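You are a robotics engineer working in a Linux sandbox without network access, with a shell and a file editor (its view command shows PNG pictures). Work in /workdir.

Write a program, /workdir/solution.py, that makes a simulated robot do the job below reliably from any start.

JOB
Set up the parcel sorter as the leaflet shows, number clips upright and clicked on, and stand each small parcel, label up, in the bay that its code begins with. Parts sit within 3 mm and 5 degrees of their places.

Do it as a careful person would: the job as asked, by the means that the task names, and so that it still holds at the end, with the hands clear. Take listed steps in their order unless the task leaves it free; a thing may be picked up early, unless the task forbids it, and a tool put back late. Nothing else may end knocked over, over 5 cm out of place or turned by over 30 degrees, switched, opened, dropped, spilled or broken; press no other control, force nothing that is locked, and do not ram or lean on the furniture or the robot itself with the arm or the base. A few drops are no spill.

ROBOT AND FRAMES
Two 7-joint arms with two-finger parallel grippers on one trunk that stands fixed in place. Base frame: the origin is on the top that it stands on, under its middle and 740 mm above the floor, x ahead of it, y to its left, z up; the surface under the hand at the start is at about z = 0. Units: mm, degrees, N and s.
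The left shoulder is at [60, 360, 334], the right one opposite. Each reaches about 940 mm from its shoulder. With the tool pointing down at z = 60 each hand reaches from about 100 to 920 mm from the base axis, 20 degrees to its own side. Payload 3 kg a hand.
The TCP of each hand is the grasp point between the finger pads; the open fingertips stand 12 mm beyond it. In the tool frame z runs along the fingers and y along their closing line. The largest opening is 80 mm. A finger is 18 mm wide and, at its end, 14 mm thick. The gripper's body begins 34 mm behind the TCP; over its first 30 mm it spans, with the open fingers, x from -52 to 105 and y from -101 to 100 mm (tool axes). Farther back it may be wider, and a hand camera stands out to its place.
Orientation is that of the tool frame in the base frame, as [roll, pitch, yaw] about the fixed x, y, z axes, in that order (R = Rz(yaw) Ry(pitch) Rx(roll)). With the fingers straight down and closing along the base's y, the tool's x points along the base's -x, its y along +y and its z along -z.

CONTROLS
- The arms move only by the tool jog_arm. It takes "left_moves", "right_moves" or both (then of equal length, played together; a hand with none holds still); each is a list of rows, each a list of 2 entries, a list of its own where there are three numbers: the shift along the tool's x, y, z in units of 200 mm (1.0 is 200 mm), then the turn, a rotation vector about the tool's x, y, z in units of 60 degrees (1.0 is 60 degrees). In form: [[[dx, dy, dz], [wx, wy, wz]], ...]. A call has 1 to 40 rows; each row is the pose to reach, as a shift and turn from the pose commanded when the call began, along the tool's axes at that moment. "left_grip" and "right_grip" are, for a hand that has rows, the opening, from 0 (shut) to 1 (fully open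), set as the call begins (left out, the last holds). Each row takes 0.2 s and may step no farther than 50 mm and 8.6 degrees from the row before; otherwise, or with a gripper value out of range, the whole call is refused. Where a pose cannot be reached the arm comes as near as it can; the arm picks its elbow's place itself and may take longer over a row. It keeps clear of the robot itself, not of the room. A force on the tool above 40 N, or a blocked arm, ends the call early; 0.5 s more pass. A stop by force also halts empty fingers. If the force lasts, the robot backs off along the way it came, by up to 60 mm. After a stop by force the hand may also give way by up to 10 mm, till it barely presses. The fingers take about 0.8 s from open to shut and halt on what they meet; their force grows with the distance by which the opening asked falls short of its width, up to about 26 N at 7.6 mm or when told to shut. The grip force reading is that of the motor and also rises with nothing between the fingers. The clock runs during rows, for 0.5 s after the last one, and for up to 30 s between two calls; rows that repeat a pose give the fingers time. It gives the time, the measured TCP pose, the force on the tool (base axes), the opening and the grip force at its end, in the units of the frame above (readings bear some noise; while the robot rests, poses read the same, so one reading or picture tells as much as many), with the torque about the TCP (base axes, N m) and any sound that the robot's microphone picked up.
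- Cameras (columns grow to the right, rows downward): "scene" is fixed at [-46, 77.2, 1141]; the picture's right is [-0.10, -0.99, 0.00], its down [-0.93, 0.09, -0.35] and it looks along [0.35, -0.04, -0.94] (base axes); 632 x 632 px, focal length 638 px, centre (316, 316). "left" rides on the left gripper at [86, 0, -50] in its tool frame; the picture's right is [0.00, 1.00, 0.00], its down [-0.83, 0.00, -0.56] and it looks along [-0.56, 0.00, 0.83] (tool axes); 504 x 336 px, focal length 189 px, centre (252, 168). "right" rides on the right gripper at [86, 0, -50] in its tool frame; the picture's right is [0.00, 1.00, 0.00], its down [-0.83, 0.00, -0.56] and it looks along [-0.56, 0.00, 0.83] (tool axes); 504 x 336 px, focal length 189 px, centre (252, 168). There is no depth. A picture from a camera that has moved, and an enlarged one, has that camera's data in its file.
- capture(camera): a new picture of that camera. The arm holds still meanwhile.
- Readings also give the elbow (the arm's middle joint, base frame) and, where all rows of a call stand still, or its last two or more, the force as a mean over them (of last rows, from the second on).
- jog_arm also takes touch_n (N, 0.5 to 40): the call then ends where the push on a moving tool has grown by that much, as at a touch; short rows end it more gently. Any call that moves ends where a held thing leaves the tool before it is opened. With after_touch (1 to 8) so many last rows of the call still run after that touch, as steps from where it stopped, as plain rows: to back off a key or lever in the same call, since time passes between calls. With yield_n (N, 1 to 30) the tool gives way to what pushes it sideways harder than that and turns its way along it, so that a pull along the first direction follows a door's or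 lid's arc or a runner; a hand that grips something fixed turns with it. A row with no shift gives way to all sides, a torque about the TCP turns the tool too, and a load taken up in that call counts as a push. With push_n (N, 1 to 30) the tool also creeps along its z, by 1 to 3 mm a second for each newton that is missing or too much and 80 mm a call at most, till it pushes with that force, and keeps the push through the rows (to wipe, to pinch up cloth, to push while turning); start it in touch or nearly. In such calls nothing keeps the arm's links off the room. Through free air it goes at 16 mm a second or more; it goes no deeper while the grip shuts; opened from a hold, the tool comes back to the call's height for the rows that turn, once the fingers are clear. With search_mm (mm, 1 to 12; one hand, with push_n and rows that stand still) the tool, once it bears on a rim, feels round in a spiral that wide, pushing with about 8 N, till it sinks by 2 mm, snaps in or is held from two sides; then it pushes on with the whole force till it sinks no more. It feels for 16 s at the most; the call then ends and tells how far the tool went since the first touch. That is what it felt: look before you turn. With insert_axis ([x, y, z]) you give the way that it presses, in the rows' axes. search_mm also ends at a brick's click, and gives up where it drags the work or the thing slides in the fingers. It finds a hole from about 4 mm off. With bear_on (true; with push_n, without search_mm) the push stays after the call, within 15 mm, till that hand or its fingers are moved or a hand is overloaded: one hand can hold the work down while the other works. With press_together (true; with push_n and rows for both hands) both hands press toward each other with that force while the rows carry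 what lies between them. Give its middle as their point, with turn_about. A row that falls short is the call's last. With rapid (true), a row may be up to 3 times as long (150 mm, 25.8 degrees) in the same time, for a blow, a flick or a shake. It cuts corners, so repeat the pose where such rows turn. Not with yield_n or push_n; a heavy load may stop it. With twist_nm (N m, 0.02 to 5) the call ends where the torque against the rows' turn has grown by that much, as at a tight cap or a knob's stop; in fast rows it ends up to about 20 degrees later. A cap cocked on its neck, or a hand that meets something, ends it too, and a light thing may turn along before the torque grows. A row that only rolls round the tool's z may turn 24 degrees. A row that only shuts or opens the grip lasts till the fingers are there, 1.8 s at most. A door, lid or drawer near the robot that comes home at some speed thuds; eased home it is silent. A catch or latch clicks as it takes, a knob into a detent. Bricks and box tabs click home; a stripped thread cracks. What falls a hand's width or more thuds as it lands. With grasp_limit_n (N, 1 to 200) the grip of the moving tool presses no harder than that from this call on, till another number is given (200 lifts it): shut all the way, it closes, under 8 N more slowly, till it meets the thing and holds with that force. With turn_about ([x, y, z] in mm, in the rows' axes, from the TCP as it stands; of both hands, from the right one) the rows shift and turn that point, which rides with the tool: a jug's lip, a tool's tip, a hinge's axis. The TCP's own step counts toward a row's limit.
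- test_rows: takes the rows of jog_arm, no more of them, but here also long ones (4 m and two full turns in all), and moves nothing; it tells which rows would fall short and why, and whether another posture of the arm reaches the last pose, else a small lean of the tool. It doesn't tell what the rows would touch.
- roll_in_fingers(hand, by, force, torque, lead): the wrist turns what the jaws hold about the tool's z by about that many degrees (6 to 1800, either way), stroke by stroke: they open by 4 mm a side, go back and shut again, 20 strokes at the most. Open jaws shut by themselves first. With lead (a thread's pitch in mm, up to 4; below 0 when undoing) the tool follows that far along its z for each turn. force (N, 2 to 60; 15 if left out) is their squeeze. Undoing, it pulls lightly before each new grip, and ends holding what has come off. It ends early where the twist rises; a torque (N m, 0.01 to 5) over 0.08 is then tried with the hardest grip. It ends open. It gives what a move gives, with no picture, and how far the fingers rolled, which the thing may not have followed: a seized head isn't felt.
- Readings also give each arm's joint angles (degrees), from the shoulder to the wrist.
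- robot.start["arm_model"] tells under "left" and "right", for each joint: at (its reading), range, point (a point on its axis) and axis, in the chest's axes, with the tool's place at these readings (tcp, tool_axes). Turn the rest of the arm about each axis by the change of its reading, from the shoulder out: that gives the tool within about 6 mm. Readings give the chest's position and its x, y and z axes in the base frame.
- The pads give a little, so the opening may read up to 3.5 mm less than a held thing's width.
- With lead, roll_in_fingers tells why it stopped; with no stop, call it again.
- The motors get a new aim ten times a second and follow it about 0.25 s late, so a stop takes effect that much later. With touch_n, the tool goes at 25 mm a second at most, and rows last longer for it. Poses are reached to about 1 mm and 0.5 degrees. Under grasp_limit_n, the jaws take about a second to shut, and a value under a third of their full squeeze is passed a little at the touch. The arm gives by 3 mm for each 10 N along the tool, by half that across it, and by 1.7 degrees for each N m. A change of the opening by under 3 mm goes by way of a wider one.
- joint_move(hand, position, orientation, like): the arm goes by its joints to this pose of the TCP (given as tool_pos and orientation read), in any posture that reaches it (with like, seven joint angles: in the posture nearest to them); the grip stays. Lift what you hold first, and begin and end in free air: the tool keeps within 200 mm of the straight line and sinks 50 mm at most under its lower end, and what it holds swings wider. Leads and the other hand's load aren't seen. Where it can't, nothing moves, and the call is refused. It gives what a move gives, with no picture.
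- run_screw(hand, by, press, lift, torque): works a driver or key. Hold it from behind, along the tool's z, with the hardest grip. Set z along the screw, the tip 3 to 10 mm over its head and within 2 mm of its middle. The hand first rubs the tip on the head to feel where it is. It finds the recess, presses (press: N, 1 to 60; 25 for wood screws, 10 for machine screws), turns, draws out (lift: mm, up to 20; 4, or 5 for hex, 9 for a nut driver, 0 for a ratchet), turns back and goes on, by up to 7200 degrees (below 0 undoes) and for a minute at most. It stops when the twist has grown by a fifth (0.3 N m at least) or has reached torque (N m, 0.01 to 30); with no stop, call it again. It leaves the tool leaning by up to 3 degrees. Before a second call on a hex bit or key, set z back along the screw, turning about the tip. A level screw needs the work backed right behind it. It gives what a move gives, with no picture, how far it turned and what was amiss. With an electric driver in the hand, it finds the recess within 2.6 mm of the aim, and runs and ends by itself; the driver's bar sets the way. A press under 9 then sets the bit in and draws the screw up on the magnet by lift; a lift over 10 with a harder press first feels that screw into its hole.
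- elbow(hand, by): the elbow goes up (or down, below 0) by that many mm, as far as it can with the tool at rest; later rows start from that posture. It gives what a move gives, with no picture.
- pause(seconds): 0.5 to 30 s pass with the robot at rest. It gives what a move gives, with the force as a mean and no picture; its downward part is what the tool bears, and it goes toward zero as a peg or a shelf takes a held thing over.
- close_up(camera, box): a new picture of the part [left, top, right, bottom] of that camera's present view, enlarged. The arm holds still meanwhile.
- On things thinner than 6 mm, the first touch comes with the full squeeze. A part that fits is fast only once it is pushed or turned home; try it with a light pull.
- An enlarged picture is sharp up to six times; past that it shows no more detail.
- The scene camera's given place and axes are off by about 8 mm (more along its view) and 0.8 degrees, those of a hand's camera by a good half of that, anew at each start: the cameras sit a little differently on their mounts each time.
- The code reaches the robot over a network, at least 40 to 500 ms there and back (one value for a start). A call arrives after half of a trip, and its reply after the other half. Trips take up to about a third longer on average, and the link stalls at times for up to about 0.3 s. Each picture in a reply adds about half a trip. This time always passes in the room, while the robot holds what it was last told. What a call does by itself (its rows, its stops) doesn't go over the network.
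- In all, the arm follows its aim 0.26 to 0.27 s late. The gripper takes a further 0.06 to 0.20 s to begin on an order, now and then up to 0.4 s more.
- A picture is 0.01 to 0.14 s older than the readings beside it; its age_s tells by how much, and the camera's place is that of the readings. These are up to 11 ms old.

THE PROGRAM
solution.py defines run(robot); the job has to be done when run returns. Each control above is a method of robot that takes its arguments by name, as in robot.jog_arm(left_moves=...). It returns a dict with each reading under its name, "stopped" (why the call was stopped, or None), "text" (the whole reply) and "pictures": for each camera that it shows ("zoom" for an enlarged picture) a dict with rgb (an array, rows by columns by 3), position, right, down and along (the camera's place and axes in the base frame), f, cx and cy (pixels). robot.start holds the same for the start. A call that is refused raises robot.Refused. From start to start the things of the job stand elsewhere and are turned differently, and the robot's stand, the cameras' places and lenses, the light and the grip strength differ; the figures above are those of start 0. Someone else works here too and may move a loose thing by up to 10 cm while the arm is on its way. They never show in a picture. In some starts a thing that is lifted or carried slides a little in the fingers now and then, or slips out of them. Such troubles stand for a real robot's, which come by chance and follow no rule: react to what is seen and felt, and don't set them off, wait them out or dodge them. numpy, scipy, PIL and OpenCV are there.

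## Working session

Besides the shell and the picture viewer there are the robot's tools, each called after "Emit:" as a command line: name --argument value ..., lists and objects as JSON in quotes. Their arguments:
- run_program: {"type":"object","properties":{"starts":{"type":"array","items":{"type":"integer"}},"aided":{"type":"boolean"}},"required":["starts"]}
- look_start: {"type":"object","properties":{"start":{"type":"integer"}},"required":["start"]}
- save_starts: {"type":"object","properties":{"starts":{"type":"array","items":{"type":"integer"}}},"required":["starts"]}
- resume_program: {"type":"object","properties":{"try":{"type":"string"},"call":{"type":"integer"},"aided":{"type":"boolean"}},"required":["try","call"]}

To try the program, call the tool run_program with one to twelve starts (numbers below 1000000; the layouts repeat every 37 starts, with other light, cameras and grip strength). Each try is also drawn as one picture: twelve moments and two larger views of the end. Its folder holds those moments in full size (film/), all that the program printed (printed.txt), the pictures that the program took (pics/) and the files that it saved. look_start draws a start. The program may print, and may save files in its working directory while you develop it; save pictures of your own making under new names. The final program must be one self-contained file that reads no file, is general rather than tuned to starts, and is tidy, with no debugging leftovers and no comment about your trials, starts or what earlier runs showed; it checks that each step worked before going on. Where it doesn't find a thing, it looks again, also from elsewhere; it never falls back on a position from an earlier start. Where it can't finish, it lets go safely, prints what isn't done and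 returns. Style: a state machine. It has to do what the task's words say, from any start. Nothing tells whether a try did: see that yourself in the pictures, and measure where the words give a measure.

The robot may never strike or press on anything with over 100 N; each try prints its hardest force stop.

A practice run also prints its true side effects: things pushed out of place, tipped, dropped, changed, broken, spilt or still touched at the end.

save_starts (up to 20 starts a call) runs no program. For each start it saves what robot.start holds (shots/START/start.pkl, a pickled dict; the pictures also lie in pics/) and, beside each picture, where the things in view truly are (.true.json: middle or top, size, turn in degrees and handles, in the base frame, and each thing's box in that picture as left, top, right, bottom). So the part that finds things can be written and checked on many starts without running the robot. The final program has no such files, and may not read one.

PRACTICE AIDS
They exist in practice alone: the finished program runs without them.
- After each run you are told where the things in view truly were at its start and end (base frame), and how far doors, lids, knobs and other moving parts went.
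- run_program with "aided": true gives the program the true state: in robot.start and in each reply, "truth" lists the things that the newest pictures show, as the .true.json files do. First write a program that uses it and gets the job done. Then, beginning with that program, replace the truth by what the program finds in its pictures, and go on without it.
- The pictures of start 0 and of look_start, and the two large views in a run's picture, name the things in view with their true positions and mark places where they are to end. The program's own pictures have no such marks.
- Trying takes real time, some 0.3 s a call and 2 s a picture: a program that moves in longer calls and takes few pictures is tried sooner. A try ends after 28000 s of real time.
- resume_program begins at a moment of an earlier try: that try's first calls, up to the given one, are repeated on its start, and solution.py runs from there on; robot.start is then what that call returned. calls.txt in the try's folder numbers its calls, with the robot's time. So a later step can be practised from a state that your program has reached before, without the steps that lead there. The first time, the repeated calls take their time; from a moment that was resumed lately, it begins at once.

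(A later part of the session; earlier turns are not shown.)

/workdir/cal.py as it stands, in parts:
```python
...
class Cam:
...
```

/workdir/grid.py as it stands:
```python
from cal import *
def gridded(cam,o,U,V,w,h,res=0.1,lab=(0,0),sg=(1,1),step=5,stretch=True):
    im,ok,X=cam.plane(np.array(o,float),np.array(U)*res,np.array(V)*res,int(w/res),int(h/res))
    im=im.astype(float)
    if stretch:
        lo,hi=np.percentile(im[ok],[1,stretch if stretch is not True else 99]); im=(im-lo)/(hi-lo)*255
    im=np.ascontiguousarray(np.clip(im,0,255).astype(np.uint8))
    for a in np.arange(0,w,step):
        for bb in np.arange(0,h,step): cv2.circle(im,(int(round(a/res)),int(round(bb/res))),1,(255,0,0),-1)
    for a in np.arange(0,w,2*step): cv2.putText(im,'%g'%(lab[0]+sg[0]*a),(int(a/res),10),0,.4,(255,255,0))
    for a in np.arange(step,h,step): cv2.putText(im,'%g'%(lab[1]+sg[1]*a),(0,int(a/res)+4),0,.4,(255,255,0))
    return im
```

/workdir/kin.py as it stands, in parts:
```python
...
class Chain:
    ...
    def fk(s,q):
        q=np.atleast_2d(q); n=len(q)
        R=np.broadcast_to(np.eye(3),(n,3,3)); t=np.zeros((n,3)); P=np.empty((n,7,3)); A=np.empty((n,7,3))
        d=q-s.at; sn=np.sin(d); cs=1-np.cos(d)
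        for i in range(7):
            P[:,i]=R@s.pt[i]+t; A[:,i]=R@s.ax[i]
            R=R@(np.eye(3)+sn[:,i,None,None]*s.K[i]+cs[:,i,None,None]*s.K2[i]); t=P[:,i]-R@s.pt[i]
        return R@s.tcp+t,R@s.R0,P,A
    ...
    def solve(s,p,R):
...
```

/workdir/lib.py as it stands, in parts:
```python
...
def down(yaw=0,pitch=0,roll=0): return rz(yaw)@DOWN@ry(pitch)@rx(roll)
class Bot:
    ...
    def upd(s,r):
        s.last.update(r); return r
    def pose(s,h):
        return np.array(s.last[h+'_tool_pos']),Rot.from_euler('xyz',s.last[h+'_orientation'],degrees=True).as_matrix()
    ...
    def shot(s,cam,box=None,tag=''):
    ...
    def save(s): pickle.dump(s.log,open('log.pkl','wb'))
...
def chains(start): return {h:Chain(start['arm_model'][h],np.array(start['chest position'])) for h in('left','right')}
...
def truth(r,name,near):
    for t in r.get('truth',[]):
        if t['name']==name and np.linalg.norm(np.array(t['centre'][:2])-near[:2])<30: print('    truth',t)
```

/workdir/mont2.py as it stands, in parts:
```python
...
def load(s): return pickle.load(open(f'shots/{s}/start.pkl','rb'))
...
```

Emit:
run_program --starts '[4]'

```text
start 4: the program ran to its end; ended at 54 s after 55 calls; force stops 0; side effects: none; picture: runs/007_start4/film.png
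truly, at the start (base frame, mm): short divider middle [296.0, 402.0, 22.0], turned 0.0 degrees; short divider middle [296.0, 364.0, 22.0], turned 0.0 degrees; short divider middle [296.0, 326.0, 22.0], turned 0.0 degrees; short divider middle [296.0, 288.0, 22.0], turned 0.0 degrees; long divider middle [466.0, 55.0, 22.0], turned -90.0 degrees; small parcel middle [526.0, -384.0, 31.0], turned 25.0 degrees; small parcel middle [311.0, -320.0, 36.0], turned -8.0 degrees; small parcel middle [175.0, -206.0, 28.0], turned 89.0 degrees; small parcel middle [521.0, -223.0, 34.0], turned 106.0 degrees; small parcel middle [423.0, -179.0, 29.0], turned 96.0 degrees; small parcel middle [370.0, -432.0, 38.0], turned 112.0 degrees; number clip middle [434.0, 157.0, 10.0], turned 57.0 degrees; number clip middle [453.0, 353.0, 10.0], turned -153.0 degrees; number clip middle [465.0, 422.0, 10.0], turned 64.0 degrees; number clip middle [562.0, 335.0, 10.0], turned 158.0 degrees; number clip middle [128.0, 64.0, 10.0], turned -61.0 degrees
truly, at the end (base frame, mm): short divider middle [296.0, 402.0, 22.0], turned 0.0 degrees; short divider middle [296.0, 364.0, 22.0], turned 0.0 degrees; short divider middle [296.0, 326.0, 22.0], turned 0.0 degrees; short divider middle [296.0, 288.0, 22.0], turned 0.0 degrees; long divider middle [466.0, 55.0, 22.0], turned -90.0 degrees; small parcel middle [526.0, -384.0, 31.0], turned 25.0 degrees; small parcel middle [311.0, -320.0, 36.0], turned -8.0 degrees; small parcel middle [175.0, -206.0, 28.0], turned 89.0 degrees; small parcel middle [521.0, -223.0, 34.0], turned 106.0 degrees; small parcel middle [423.0, -179.0, 29.0], turned 96.0 degrees; small parcel middle [370.0, -432.0, 38.0], turned 112.0 degrees; number clip middle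 [434.0, 157.0, 10.0], turned 57.0 degrees; number clip middle [453.0, 353.0, 10.0], turned -153.0 degrees; number clip middle [465.0, 422.0, 10.0], turned 64.0 degrees; number clip middle [562.0, 335.0, 10.0], turned 158.0 degrees; number clip middle [128.0, 64.0, 10.0], turned -61.0 degrees
0.8 0.4] [0. 0. 0.] [35.6, 4.5, 15.3, 144.6, -2.3, 31.1, 52.9]
y -1 [0.  0.8 0.4] [0. 0. 0.] [35.7, 4.5, 15.3, 144.6, -2.3, 31.1, 52.9]
z 0.4 [0.  0.8 0.4] [0. 0. 0.] [35.7, 4.5, 15.3, 144.6, -2.3, 31.1, 52.9]
z 0.4 [0.  0.8 0.4] [0. 0. 0.] [35.6, 4.5, 15.3, 144.6, -2.3, 31.1, 52.9]
z 0.4 [-0.4 -0.3  0.6] [0. 0. 0.] [35.6, 4.4, 15.2, 144.7, -2.2, 31.0, 52.7]
z 0.4 [-0.2 -0.1  1.8] [0. 0. 0.] [35.6, 4.6, 15.2, 144.7, -2.3, 30.9, 52.8]
z -0.4 [ 0.7 -0.5  1.8] [0. 0. 0.] [35.6, 4.5, 15.3, 144.9, -2.3, 30.8, 52.8]
z -0.4 [ 0.5 -0.2  0.7] [0. 0. 0.] [35.6, 4.3, 15.3, 144.9, -2.2, 31.0, 52.8]
z -0.4 [ 0.5 -0.2  0.7] [0. 0. 0.] [35.6, 4.3, 15.3, 144.9, -2.2, 31.0, 52.8]
z -0.4 [ 0.8 -0.3 -0.4] [0. 0. 0.] [35.6, 4.2, 15.3, 144.8, -2.1, 31.1, 52.7]
wz 0.15 [-0.4 -0.1  0.8] [0. 0. 0.] [35.6, 4.5, 15.3, 144.7, -2.3, 31.1, 52.7]
wz 0.15 [-0.5 -0.2 -0.5] [0. 0. 0.] [35.6, 4.3, 15.3, 144.7, -2.2, 31.2, 52.7]
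wz 0.15 [-0.5 -0.2 -0.4] [-0.  -0.   0.5] [35.6, 4.3, 15.2, 144.7, -2.2, 31.2, 53.2]
wz 0.15 [-0.5 -0.2 -0.4] [-0.  -0.   0.5] [35.6, 4.3, 15.2, 144.7, -2.2, 31.2, 53.2]
wz 0.15 [-0.5 -0.2 -0.4] [-0.  -0.   0.5] [35.6, 4.3, 15.2, 144.7, -2.2, 31.2, 53.2]
wz -0.15 [-0.5 -0.2 -0.4] [-0.  -0.   0.5] [35.6, 4.3, 15.2, 144.7, -2.2, 31.2, 53.2]
wz -0.15 [-0.5 -0.2 -0.4] [-0.  -0.   0.5] [35.6, 4.3, 15.2, 144.7, -2.2, 31.2, 53.2]
wz -0.15 [-0.5 -0.2 -0.4] [-0.  -0.   0.5] [35.6, 4.3, 15.2, 144.7, -2.2, 31.2, 53.2]
wz -0.15 [-0.5  0.9 -0.3] [ 0. -0. -0.] [35.6, 4.4, 15.3, 144.5, -2.3, 31.2, 52.8]
wz -0.15 [-0.5  0.8 -0.3] [ 0. -0. -0.] [35.6, 4.4, 15.3, 144.5, -2.2, 31.2, 52.8]
wz 0.3 [-0.5  0.8 -0.3] [ 0. -0. -0.] [35.6, 4.4, 15.3, 144.5, -2.2, 31.2, 52.8]
wz 0.3 [-0.5  0.8 -0.2] [0.  0.  0.5] [35.6, 4.4, 15.3, 144.5, -2.2, 31.2, 53.3]
wz -0.3 [-0.5  0.8 -0.2] [0.  0.  0.5] [35.6, 4.4, 15.3, 144.5, -2.2, 31.2, 53.3]
wz -0.3 [-0.5  0.7 -1.2] [ 0. -0. -0.] [35.6, 4.3, 15.3, 144.5, -2.2, 31.4, 52.7]
wx 0.15 [-0.5  0.7 -1.1] [ 0. -0. -0.] [35.6, 4.3, 15.3, 144.5, -2.2, 31.4, 52.7]
wx 0.15 [-0.5  0.7 -1.1] [ 0. -0. -0.] [35.6, 4.3, 15.3, 144.5, -2.2, 31.4, 52.7]
wx 0.15 [ 0.7  0.6 -1.3] [ 0.5 -0.1  0. ] [35.8, 4.3, 15.3, 144.4, -2.8, 31.8, 53.5]
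wx 0.3 [ 0.5  0.6 -0.2] [ 0.5 -0.1  0. ] [35.8, 4.4, 15.3, 144.4, -2.9, 31.7, 53.5]
wx 0.3 [ 0.4  0.  -0.4] [ 1.  -0.1  0. ] [35.8, 4.4, 15.2, 144.3, -3.6, 32.2, 54.1]
wx -0.3 [ 0.5  0.  -0.4] [ 1.  -0.1  0. ] [35.8, 4.5, 15.2, 144.3, -3.6, 32.2, 54.0]
wx -0.3 [ 0.4 -0.2 -0.3] [ 0.5 -0.1  0. ] [35.7, 4.3, 15.3, 144.6, -2.9, 31.6, 53.4]
```

```bash
cd /workdir; head -27 runs/007_start4/printed.txt | cut -c1-110
```

```text
travel right [350.   0. 150.] [ 51.13   4.17   0.   144.71   0.    31.13  51.14] [ True] [29.29]
  -> 9 err [ 0.  0. -1.] [-0.  0. -0.] [35.7, 4.5, 15.2, 144.7, -2.3, 31.0, 52.8] None 2.5
zero [0. 0. 1.] [0. 0. 0.] [35.7, 4.5, 15.2, 144.7, -2.3, 31.0, 52.8]
zero [0. 0. 1.] [0. 0. 0.] [35.7, 4.5, 15.2, 144.7, -2.3, 31.0, 52.8]
zero [0. 0. 1.] [0. 0. 0.] [35.7, 4.5, 15.2, 144.7, -2.3, 31.0, 52.8]
y 0.3 [0. 0. 1.] [0. 0. 0.] [35.7, 4.5, 15.2, 144.7, -2.3, 31.0, 52.8]
y 0.3 [-0.7  0.8  0.8] [0. 0. 0.] [35.7, 4.6, 15.2, 144.5, -2.4, 31.1, 52.9]
y 0.3 [-0.6  0.8  0.7] [0. 0. 0.] [35.7, 4.6, 15.2, 144.5, -2.3, 31.0, 52.8]
y 0.3 [0.7 1.8 0.9] [0. 0. 0.] [35.8, 4.6, 15.3, 144.5, -2.4, 31.0, 53.0]
y 0.3 [0.6 1.7 0. ] [0. 0. 0.] [35.7, 4.4, 15.3, 144.5, -2.3, 31.2, 53.0]
y 0.3 [0.6 1.7 0.1] [0. 0. 0.] [35.7, 4.5, 15.3, 144.5, -2.3, 31.2, 53.0]
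y 0.3 [-0.3  2.6  0.1] [0. 0. 0.] [35.8, 4.7, 15.3, 144.3, -2.4, 31.3, 53.0]
y 0.3 [-0.3  2.6  0.1] [0. 0. 0.] [35.8, 4.7, 15.3, 144.3, -2.4, 31.3, 53.0]
y -0.3 [-0.3  2.6  0.1] [0. 0. 0.] [35.8, 4.7, 15.3, 144.3, -2.4, 31.3, 53.0]
y -0.3 [-0.3  2.6  0.1] [0. 0. 0.] [35.8, 4.7, 15.3, 144.3, -2.4, 31.3, 53.0]
y -0.3 [-0.3  1.1 -0.3] [0. 0. 0.] [35.7, 4.4, 15.3, 144.5, -2.2, 31.2, 52.8]
y -0.3 [-0.3  1.2 -0.3] [0. 0. 0.] [35.7, 4.4, 15.3, 144.5, -2.2, 31.3, 52.8]
y -0.3 [-0.3  1.2 -0.3] [0. 0. 0.] [35.7, 4.4, 15.3, 144.5, -2.2, 31.3, 52.8]
y -0.3 [ 0.6  1.  -0.5] [0. 0. 0.] [35.7, 4.3, 15.3, 144.6, -2.2, 31.2, 52.9]
y -0.3 [ 0.5  1.  -0.5] [0. 0. 0.] [35.7, 4.3, 15.3, 144.6, -2.2, 31.2, 52.9]
y -0.3 [ 0.5  1.  -0.5] [0. 0. 0.] [35.7, 4.3, 15.3, 144.6, -2.2, 31.2, 52.9]
y 1 [ 0.5  1.  -0.5] [0. 0. 0.] [35.7, 4.3, 15.3, 144.6, -2.2, 31.2, 52.9]
y 1 [0.  2.2 0. ] [0. 0. 0.] [35.7, 4.5, 15.3, 144.4, -2.3, 31.3, 52.9]
y 1 [-0.8  3.  -0.4] [0. 0. 0.] [35.7, 4.7, 15.3, 144.2, -2.4, 31.4, 53.0]
y -1 [-0.9  1.8 -0.4] [0. 0. 0.] [35.7, 4.6, 15.3, 144.3, -2.3, 31.3, 52.9]
y -1 [0.  0.8 0.4] [0. 0. 0.] [35.6, 4.5, 15.3, 144.6, -2.3, 31.1, 52.9]
y -1 [0.  0.8 0.4] [0. 0. 0.] [35.7, 4.5, 15.3, 144.6, -2.3, 31.1, 52.9]
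```

```bash
cd /workdir; ls runs/006_start4/film; cat > t.py <<'E'
from grid import *
import glob
f=sorted(glob.glob('runs/006_start4/film/*.png'))
a=[cv2.imread(f[i]) for i in (1,8,11)]
top=np.hstack([cv2.resize(x[80:400,130:480],(640,585)) for x in a])
L=pickle.load(open('runs/006_start4/log.pkl','rb')); m=np.load('mount4.npy')[:6]
p=L[-1]; tp,tR=p['other']
# clip underside plane: 16 mm beyond the tcp
im1=gridded(Cam(p,m),tp+tR@[20,-30,15.8],tR[:,1],-tR[:,0],60,40,res=1/10.66,lab=(-30,20),sg=(1,-1))
L=pickle.load(open('runs/005_start4/log.pkl','rb'))
G=[p for p in L if p['tag']=='grip']
p=G[1]; tp,tR=p['other']
im2=gridded(Cam(p,m),tp+tR@[-100,0,-150],tR[:,0],tR[:,2],240,170,res=1/2.6667,lab=(-100,-150),step=10)
p=G[3]; tp,tR=p['other']
im3=gridded(Cam(p,m),tp+tR@[0,-120,-150],tR[:,1],tR[:,2],240,170,res=1/2.6667,lab=(-120,-150),step=10)
bot=np.hstack([cv2.copyMakeBorder(i,0,460-i.shape[0],0,640-i.shape[1],0) for i in (im1,im2,im3)])[...,::-1]
p=G[2]; tp,tR=G[3]['other']
im4=gridded(Cam(G[2],m),tp+tR@[0,-200,-350],tR[:,1],tR[:,2],400,370,res=1/1.6,lab=(-200,-350),step=20)
tp,tR=G[5]['other']
im5=gridded(Cam(G[4],m),tp+tR@[-200,0,-350],tR[:,0],tR[:,2],400,370,res=1/1.6,lab=(-200,-350),step=20)
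tp,tR=G[3]['other']
im6=gridded(Cam(G[3],m),tp+tR@[0,-64,-60],tR[:,1],tR[:,2],128,80,res=1/5,lab=(-64,-60),step=5)
b2=np.hstack([cv2.copyMakeBorder(i,0,600-i.shape[0],0,640-i.shape[1],0) for i in (im4,im5,im6)])[...,::-1]
cv2.imwrite('v/a.png',np.vstack([top,bot,b2]))
E
python3 t.py
```

```text
00_0s.png
01_6s.png
02_18s.png
03_24s.png
04_30s.png
05_42s.png
06_48s.png
07_60s.png
08_66s.png
09_71s.png
10_86s.png
11_91s.png
```

View /workdir/v/a.png

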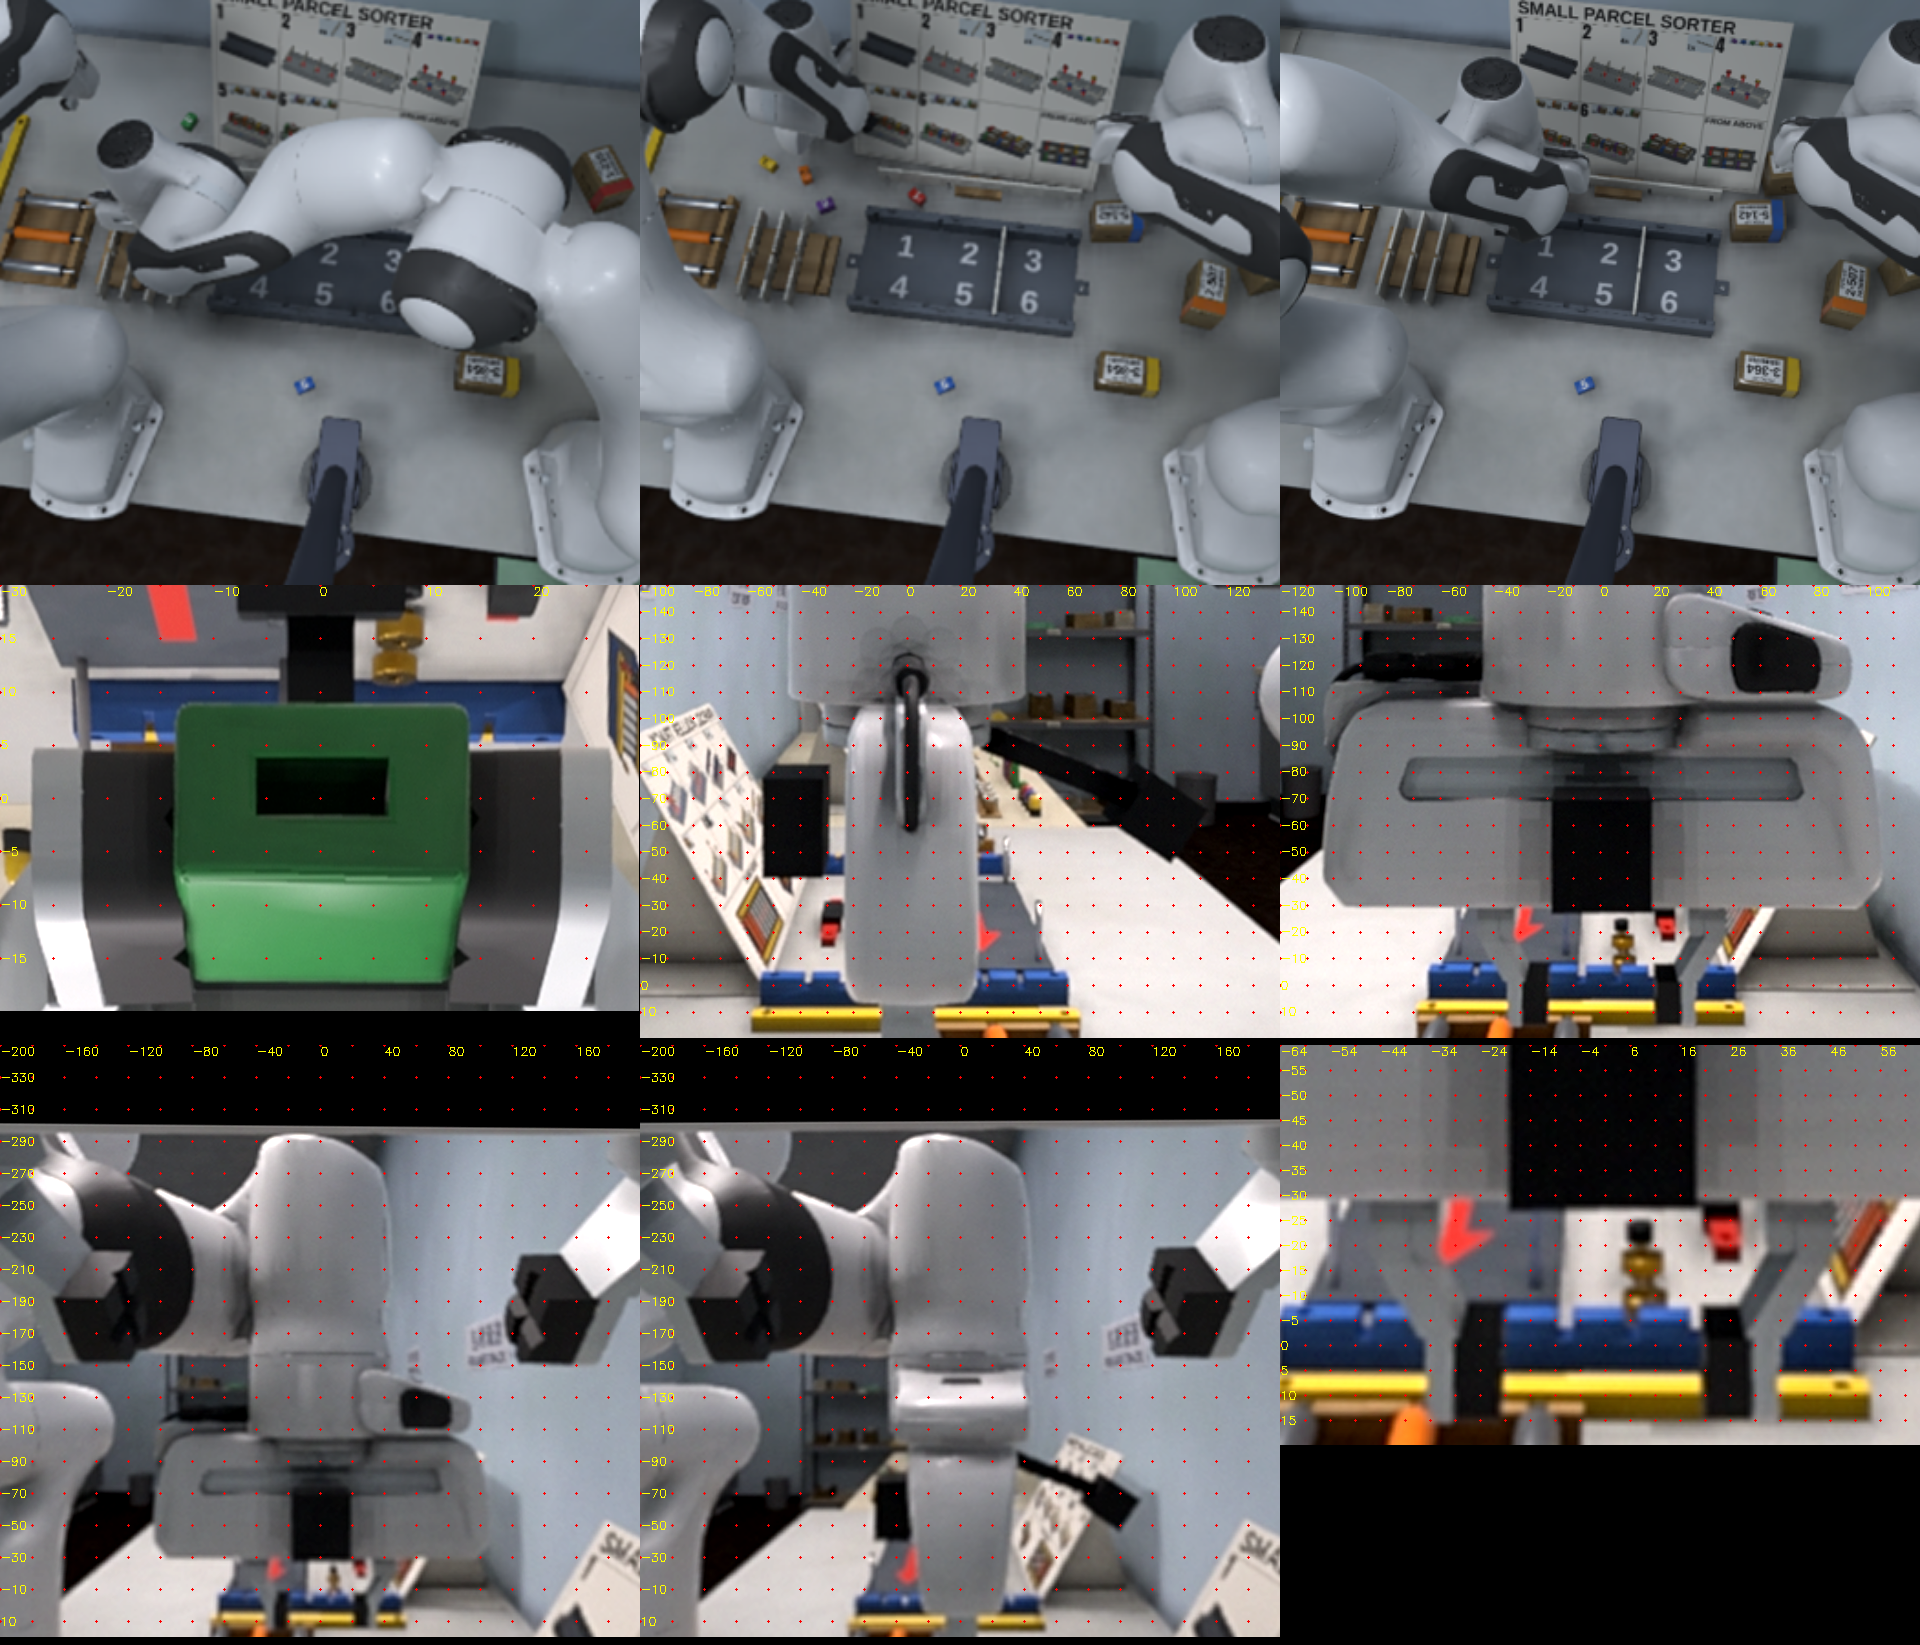

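```bash
cd /workdir; cat >> lib.py <<'E'
class Trk(Bot):
    def __init__(s,robot):
        super().__init__(robot); s.cmd={h:s.pose(h) for h in('left','right')}; s.C=chains(robot.start)
    def run(s,h,poses,grip=None,**kw):
        p0,R0=s.cmd[h]
        rows=[[(R0.T@(p-p0)/200).tolist(),(Rot.from_matrix(R0.T@R).as_rotvec(degrees=True)/60).tolist()] for p,R in poses]
        a={h+'_moves':rows}
        if grip is not None: a[h+'_grip']=grip/80
        t=time.time(); r=s.upd(s.r.jog_arm(**a,**kw)); p,R=poses[-1]; q,Q=s.pose(h)
        s.cmd[h]=(np.array(p,float),R) if not r['stopped'] and 'push_n' not in kw else (q,R)
        print('run',h,len(rows),np.array(p),'at',q,Rot.from_matrix(Q@R.T).as_rotvec(degrees=True),'F',r[h+'_ft_force'],r.get(h+'_mean force'),'M',r[h+'_moment'],'w',r[h+'_width'],kw,'t',r['t'],'real %.1f'%(time.time()-t))
        ex={k:v for k,v in r.items() if k not in('text','pictures','truth','t','stopped') and not k.startswith(('chest','left','right'))}
        if r['stopped'] or ex: print('     ',r['stopped'],ex)
        return r
    def line(s,h,p,R=None,step=40,hold=0,**kw):
        p0,R0=s.cmd[h]; R=R0 if R is None else R; p=np.array(p,float); w=Rot.from_matrix(R@R0.T).as_rotvec(degrees=True)
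        n=int(max(1,np.ceil(np.linalg.norm(p-p0)/step),np.ceil(np.linalg.norm(w)/8)))
        P=[(p0+(p-p0)*k/n,Rot.from_rotvec(w*k/n,degrees=True).as_matrix()@R0) for k in range(1,n+1)]
        return s.run(h,P+P[-1:]*hold,**kw)
    def trav(s,h,p,R,**kw):
        c=s.C[h]; q0=np.radians(s.last[h+'_joint angles']); q1,ok,m=c.solve(np.array(p,float),R)
        assert ok[0] and m[0]>2,(p,q1,ok,m)
        q=q0+(q1[0]-q0)*np.linspace(0,1,200)[:,None]
        x,X,_,_=c.fk(q); x+=(np.array(p)-x[-1]); x[-1]=p; X[-1]=R
        d=np.maximum(np.linalg.norm(np.diff(x,axis=0),axis=1)/45,Rot.from_matrix(X[1:]@X[:-1].transpose(0,2,1)).magnitude()/np.radians(7.5))
        cum=np.r_[0,np.cumsum(d)]; k=max(1,int(np.ceil(cum[-1]*1.05))); idx=np.searchsorted(cum,np.linspace(0,cum[-1],k+1)[1:]-1e-9)
        P=[(x[i],X[i]) for i in idx]
        for k in range(0,len(P),40): r=s.run(h,P[k:k+40],**kw)
        return r
E
cat > solution.py <<'E'
import sys,os; sys.path.insert(0,'/workdir')
from lib import *
def run(robot):
    b=Trk(robot)
    T=np.array([310.85,56,0]); h='left'
    b.trav('right',[400,-250,280],down(0))
    R=down(-63); p=np.array([453,353,100.])
    b.trav(h,p,R,grip=40); b.shot(h,[189,126,315,210])
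    p[2]=16; b.line(h,p,hold=1); 
    r=b.line(h,p,grip=0); truth(r,'number clip',p); 
    b.shot(h,[189,200,315,284])
    p[2]=100; b.line(h,p,step=25)
    peg=T+[77.2,28,0]
    r=b.trav(h,peg+[0,0,100],down(0)); truth(r,'number clip',peg)
    for off in ([4,0],[0,2.5],[-2,0],[1.2,0],[0,1.2],[0,0]):
        print('OFFSET',off)
        r=b.line(h,peg+[*off,72],hold=1); truth(r,'number clip',peg)
        if off[0]==4: b.shot(h,[189,200,315,284])
        r=b.line(h,peg+[*off,55],step=2,touch_n=4); truth(r,'number clip',peg)
        r=b.line(h,b.cmd[h][0],hold=2)
        if b.pose(h)[0][2]<64: break
    print(r['text'])
    r=b.line(h,b.cmd[h][0]-[0,0,12],step=1,touch_n=25); truth(r,'number clip',peg);print(r['text'])
    b.shot(h,[189,200,315,284])
    r=b.line(h,b.cmd[h][0]+[0,0,2],hold=2)
    r=b.line(h,b.cmd[h][0]+[0,0,6],step=1,touch_n=4); truth(r,'number clip',peg)
    r=b.line(h,b.cmd[h][0],hold=2)
    r=b.line(h,b.cmd[h][0],grip=38)
    r=b.line(h,peg+[0,0,110]); truth(r,'number clip',peg); b.shot(h,[189,126,315,210])
    b.save()
E
```

```text
(no output)
```

Emit:
run_program --starts '[4,41]' --aided true

```text
start 4: the program ran to its end; ended at 47 s after 35 calls; force stops 0; side effects: none; picture: runs/008_start4/film.png
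truly, at the start (base frame, mm): short divider middle [296.0, 402.0, 22.0], turned 0.0 degrees; short divider middle [296.0, 364.0, 22.0], turned 0.0 degrees; short divider middle [296.0, 326.0, 22.0], turned 0.0 degrees; short divider middle [296.0, 288.0, 22.0], turned 0.0 degrees; long divider middle [466.0, 55.0, 22.0], turned -90.0 degrees; small parcel middle [526.0, -384.0, 31.0], turned 25.0 degrees; small parcel middle [311.0, -320.0, 36.0], turned -8.0 degrees; small parcel middle [175.0, -206.0, 28.0], turned 89.0 degrees; small parcel middle [521.0, -223.0, 34.0], turned 106.0 degrees; small parcel middle [423.0, -179.0, 29.0], turned 96.0 degrees; small parcel middle [370.0, -432.0, 38.0], turned 112.0 degrees; number clip middle [434.0, 157.0, 10.0], turned 57.0 degrees; number clip middle [453.0, 353.0, 10.0], turned -153.0 degrees; number clip middle [465.0, 422.0, 10.0], turned 64.0 degrees; number clip middle [562.0, 335.0, 10.0], turned 158.0 degrees; number clip middle [128.0, 64.0, 10.0], turned -61.0 degrees
truly, at the end (base frame, mm): short divider middle [296.0, 402.0, 22.0], turned 0.0 degrees; short divider middle [296.0, 364.0, 22.0], turned 0.0 degrees; short divider middle [296.0, 326.0, 22.0], turned 0.0 degrees; short divider middle [296.0, 288.0, 22.0], turned 0.0 degrees; long divider middle [466.0, 55.0, 22.0], turned -90.0 degrees; small parcel middle [526.0, -384.0, 31.0], turned 25.0 degrees; small parcel middle [311.0, -320.0, 36.0], turned -8.0 degrees; small parcel middle [175.0, -206.0, 28.0], turned 89.0 degrees; small parcel middle [521.0, -223.0, 34.0], turned 106.0 degrees; small parcel middle [423.0, -179.0, 29.0], turned 96.0 degrees; small parcel middle [370.0, -432.0, 38.0], turned 112.0 degrees; number clip middle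 [434.0, 157.0, 10.0], turned 57.0 degrees; number clip middle [388.0, 83.0, 52.0], turned -90.0 degrees; number clip middle [465.0, 422.0, 10.0], turned 64.0 degrees; number clip middle [562.0, 335.0, 10.0], turned 158.0 degrees; number clip middle [128.0, 64.0, 10.0], turned -61.0 degrees
] None M [0.0, 0.14, 0.02] w 27.2 {'touch_n': 25} t 39.7 real 4.2
      None {'heard': 'snap'}
    truth {'name': 'number clip', 'centre': [388.0, 83.0, 52.0], 'size': [28.0, 17.0, 20.0], 'yaw': -90.0, 'tilt': 0, 'foot_top_z': [42.0, 62.0]}
t: 39.7
left_tool_pos: [388.5, 83.0, 59.7]
left_orientation: [-179.9, -0.2, 179.9]
left_ft_force: [-5.9, 0.1, 12.1]
left_moment: [0.0, 0.14, 0.02]
left_width: 27.2
left_grip_force: 44.1
left_joint angles: [29.1, 15.7, 9.1, 149.6, -8.8, 15.2, 46.3]
left_elbow: [199.4, 269.3, 616.0]
right_tool_pos: [399.4, -249.3, 281.2]
right_orientation: [-179.9, 0.0, -179.9]
right_ft_force: [-0.1, 0.1, -0.4]
right_moment: [0.03, 0.01, -0.02]
right_width: 80.1
right_grip_force: 0.0
right_joint angles: [19.0, -30.6, -0.9, 156.7, -0.7, 53.9, 18.5]
right_elbow: [-22.9, -392.8, 650.0]
left joints allow a turn about the tool's z of: [300.0, -130.0]
chest position: [-0.1, -0.0, 333.9]
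chest axes: [[1.0, 0.0, 0.0001], [0.0, 1.0, 0.0], [-0.0001, 0.0, 1.0]]
heard: snap
shot left [189, 200, 315, 284] real 0.9 (336, 504, 3)
run left 3 [389.4  83.   58.6] at [388.5  83.   59.7] [-0.1  0.1 -0.1] F [-4.1, -4.7, 7.6] [-4.13, -4.27, 8.26] M [0.04, 0.14, 0.02] w 27.2 {} t 41.4 real 2.3
run left 6 [389.4  83.   64.6] at [388.4  83.   59.7] [-0.1  0.1 -0.1] F [0.3, -3.4, 0.3] None M [0.01, 0.04, 0.0] w 27.2 {'touch_n': 4} t 42.6 real 2.5
      stopped in row 3 (left hand): the force on the tool changed by as much as was asked; the commanded pose now lies on the row's line, as far along as the tool got {'stopped in row 3 (left hand)': "the force on the tool changed by as much as was asked; the commanded pose now lies on the row's line, as far along as the tool got"}
    truth {'name': 'number clip', 'centre': [388.0, 83.0, 52.0], 'size': [28.0, 17.0, 20.0], 'yaw': -90.0, 'tilt': 0, 'foot_top_z': [42.0, 62.0]}
run left 3 [388.4  83.   59.7] at [388.4  83.   59.7] [-0.1  0.1 -0.1] F [0.2, -3.9, -0.1] [0.72, -3.21, -0.41] M [0.01, 0.02, 0.02] w 27.2 {} t 44.0 real 1.7
run left 1 [388.4  83.   59.7] at [389.4  85.4  59.6] [-0.1  0.1 -0.1] F [0.0, 0.0, -0.2] [0.26, -1.48, 0.06] M [0.02, -0.01, 0.0] w 38.1 {} t 45.1 real 1.4
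run left 2 [388.05  84.   110.  ] at [387.4  85.7 108.5] [-0.1  0.1 -0.1] F [0.5, 0.1, 0.0] None M [0.01, 0.01, 0.0] w 38.1 {} t 46.3 real 1.0
    truth {'name': 'number clip', 'centre': [388.0, 83.0, 52.0], 'size': [28.0, 17.0, 20.0], 'yaw': -90.0, 'tilt': 0, 'foot_top_z': [42.0, 62.0]}
shot left [189, 126, 315, 210] real 1.0 (336, 504, 3)

start 41: the program ran to its end; ended at 45 s after 35 calls; force stops 0; side effects: none; picture: runs/008_start41/film.png
truly, at the start (base frame, mm): short divider middle [296.0, 402.0, 22.0], turned 0.0 degrees; short divider middle [296.0, 364.0, 22.0], turned 0.0 degrees; short divider middle [296.0, 326.0, 22.0], turned 0.0 degrees; short divider middle [296.0, 288.0, 22.0], turned 0.0 degrees; long divider middle [466.0, 55.0, 22.0], turned -90.0 degrees; small parcel middle [526.0, -384.0, 31.0], turned 25.0 degrees; small parcel middle [311.0, -319.0, 36.0], turned -8.0 degrees; small parcel middle [175.0, -206.0, 28.0], turned 90.0 degrees; small parcel middle [521.0, -223.0, 34.0], turned 106.0 degrees; small parcel middle [423.0, -179.0, 29.0], turned 96.0 degrees; small parcel middle [370.0, -432.0, 38.0], turned 112.0 degrees; number clip middle [434.0, 157.0, 10.0], turned 57.0 degrees; number clip middle [452.0, 353.0, 10.0], turned -153.0 degrees; number clip middle [465.0, 422.0, 10.0], turned 64.0 degrees; number clip middle [562.0, 335.0, 10.0], turned 158.0 degrees; number clip middle [128.0, 64.0, 10.0], turned -61.0 degrees
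truly, at the end (base frame, mm): short divider middle [296.0, 402.0, 22.0], turned 0.0 degrees; short divider middle [296.0, 364.0, 22.0], turned 0.0 degrees; short divider middle [296.0, 326.0, 22.0], turned 0.0 degrees; short divider middle [296.0, 288.0, 22.0], turned 0.0 degrees; long divider middle [466.0, 55.0, 22.0], turned -90.0 degrees; small parcel middle [526.0, -384.0, 31.0], turned 25.0 degrees; small parcel middle [311.0, -319.0, 36.0], turned -8.0 degrees; small parcel middle [175.0, -206.0, 28.0], turned 90.0 degrees; small parcel middle [521.0, -223.0, 34.0], turned 106.0 degrees; small parcel middle [423.0, -179.0, 29.0], turned 96.0 degrees; small parcel middle [370.0, -432.0, 38.0], turned 112.0 degrees; number clip middle [434.0, 157.0, 10.0], turned 57.0 degrees; number clip middle [388.0, 83.0, 52.0], turned -91.0 degrees; number clip middle [465.0, 422.0, 10.0], turned 64.0 degrees; number clip middle [562.0, 335.0, 10.0], turned 158.0 degrees; number clip middle [128.0, 64.0, 10.0], turned -61.0 degrees
ne M [0.05, 0.07, 0.06] w 27.6 {'touch_n': 25} t 37.8 real 5.1
      None {'heard': 'snap'}
    truth {'name': 'number clip', 'centre': [388.0, 83.0, 52.0], 'size': [28.0, 17.0, 20.0], 'yaw': -91.0, 'tilt': 0, 'foot_top_z': [42.0, 62.0]}
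t: 37.8
left_tool_pos: [389.4, 83.0, 58.5]
left_orientation: [179.8, 0.2, 179.9]
left_ft_force: [5.4, -2.6, 7.0]
left_moment: [0.05, 0.07, 0.06]
left_width: 27.6
left_grip_force: 36.9
left_joint angles: [32.9, 15.8, 5.8, 149.5, -7.1, 14.8, 45.2]
left_elbow: [193.0, 266.0, 615.2]
right_tool_pos: [400.4, -249.3, 279.5]
right_orientation: [-179.8, -0.1, -179.9]
right_ft_force: [-0.6, -0.5, 0.1]
right_moment: [-0.01, 0.03, -0.03]
right_width: 80.1
right_grip_force: 0.1
right_joint angles: [21.4, -30.2, -3.3, 156.7, -2.3, 53.6, 19.8]
right_elbow: [-21.0, -397.3, 647.9]
left joints allow a turn about the tool's z of: [300.0, -120.0]
chest position: [0.1, 0.1, 334.0]
chest axes: [[1.0, 0.0, 0.0001], [0.0, 1.0, 0.0], [-0.0001, 0.0, 1.0]]
heard: snap
shot left [189, 200, 315, 284] real 0.9 (336, 504, 3)
run left 3 [388.3  83.7  57.6] at [389.4  83.1  58.5] [ 0.3 -0.2 -0.2] F [6.6, -3.4, 2.6] [6.67, -3.46, 0.96] M [0.07, 0.0, -0.1] w 27.7 {} t 39.2 real 2.3
run left 6 [388.3  83.7  63.6] at [389.4  83.   58.5] [ 0.3 -0.2 -0.3] F [4.1, -1.3, -0.1] None M [0.08, -0.06, -0.06] w 27.7 {'touch_n': 4} t 40.4 real 1.8
      stopped in row 3 (left hand): the force on the tool changed by as much as was asked; the commanded pose now lies on the row's line, as far along as the tool got {'stopped in row 3 (left hand)': "the force on the tool changed by as much as was asked; the commanded pose now lies on the row's line, as far along as the tool got"}
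    truth {'name': 'number clip', 'centre': [388.0, 83.0, 52.0], 'size': [28.0, 17.0, 20.0], 'yaw': -91.0, 'tilt': 0, 'foot_top_z': [42.0, 62.0]}
run left 3 [389.4  83.   58.5] at [389.4  83.   58.5] [ 0.3 -0.2 -0.3] F [4.8, -1.4, -1.0] [5.09, -0.91, -0.57] M [0.09, -0.08, -0.11] w 27.7 {} t 41.6 real 2.6
run left 1 [389.4  83.   58.5] at [389.4  83.   58.5] [ 0.3 -0.2 -0.3] F [-0.1, 0.1, -0.2] [0.39, 0.0, -0.15] M [-0.01, 0.04, 0.01] w 38.6 {} t 43.6 real 2.2
run left 2 [388.05  84.   110.  ] at [386.   84.6 109.4] [-0.2 -0.2  0.2] F [0.7, 0.6, 0.5] None M [0.0, 0.06, -0.01] w 38.6 {} t 44.6 real 1.1
    truth {'name': 'number clip', 'centre': [388.0, 83.0, 52.0], 'size': [28.0, 17.0, 20.0], 'yaw': -91.0, 'tilt': 0, 'foot_top_z': [42.0, 62.0]}
shot left [189, 126, 315, 210] real 1.0 (336, 504, 3)
```

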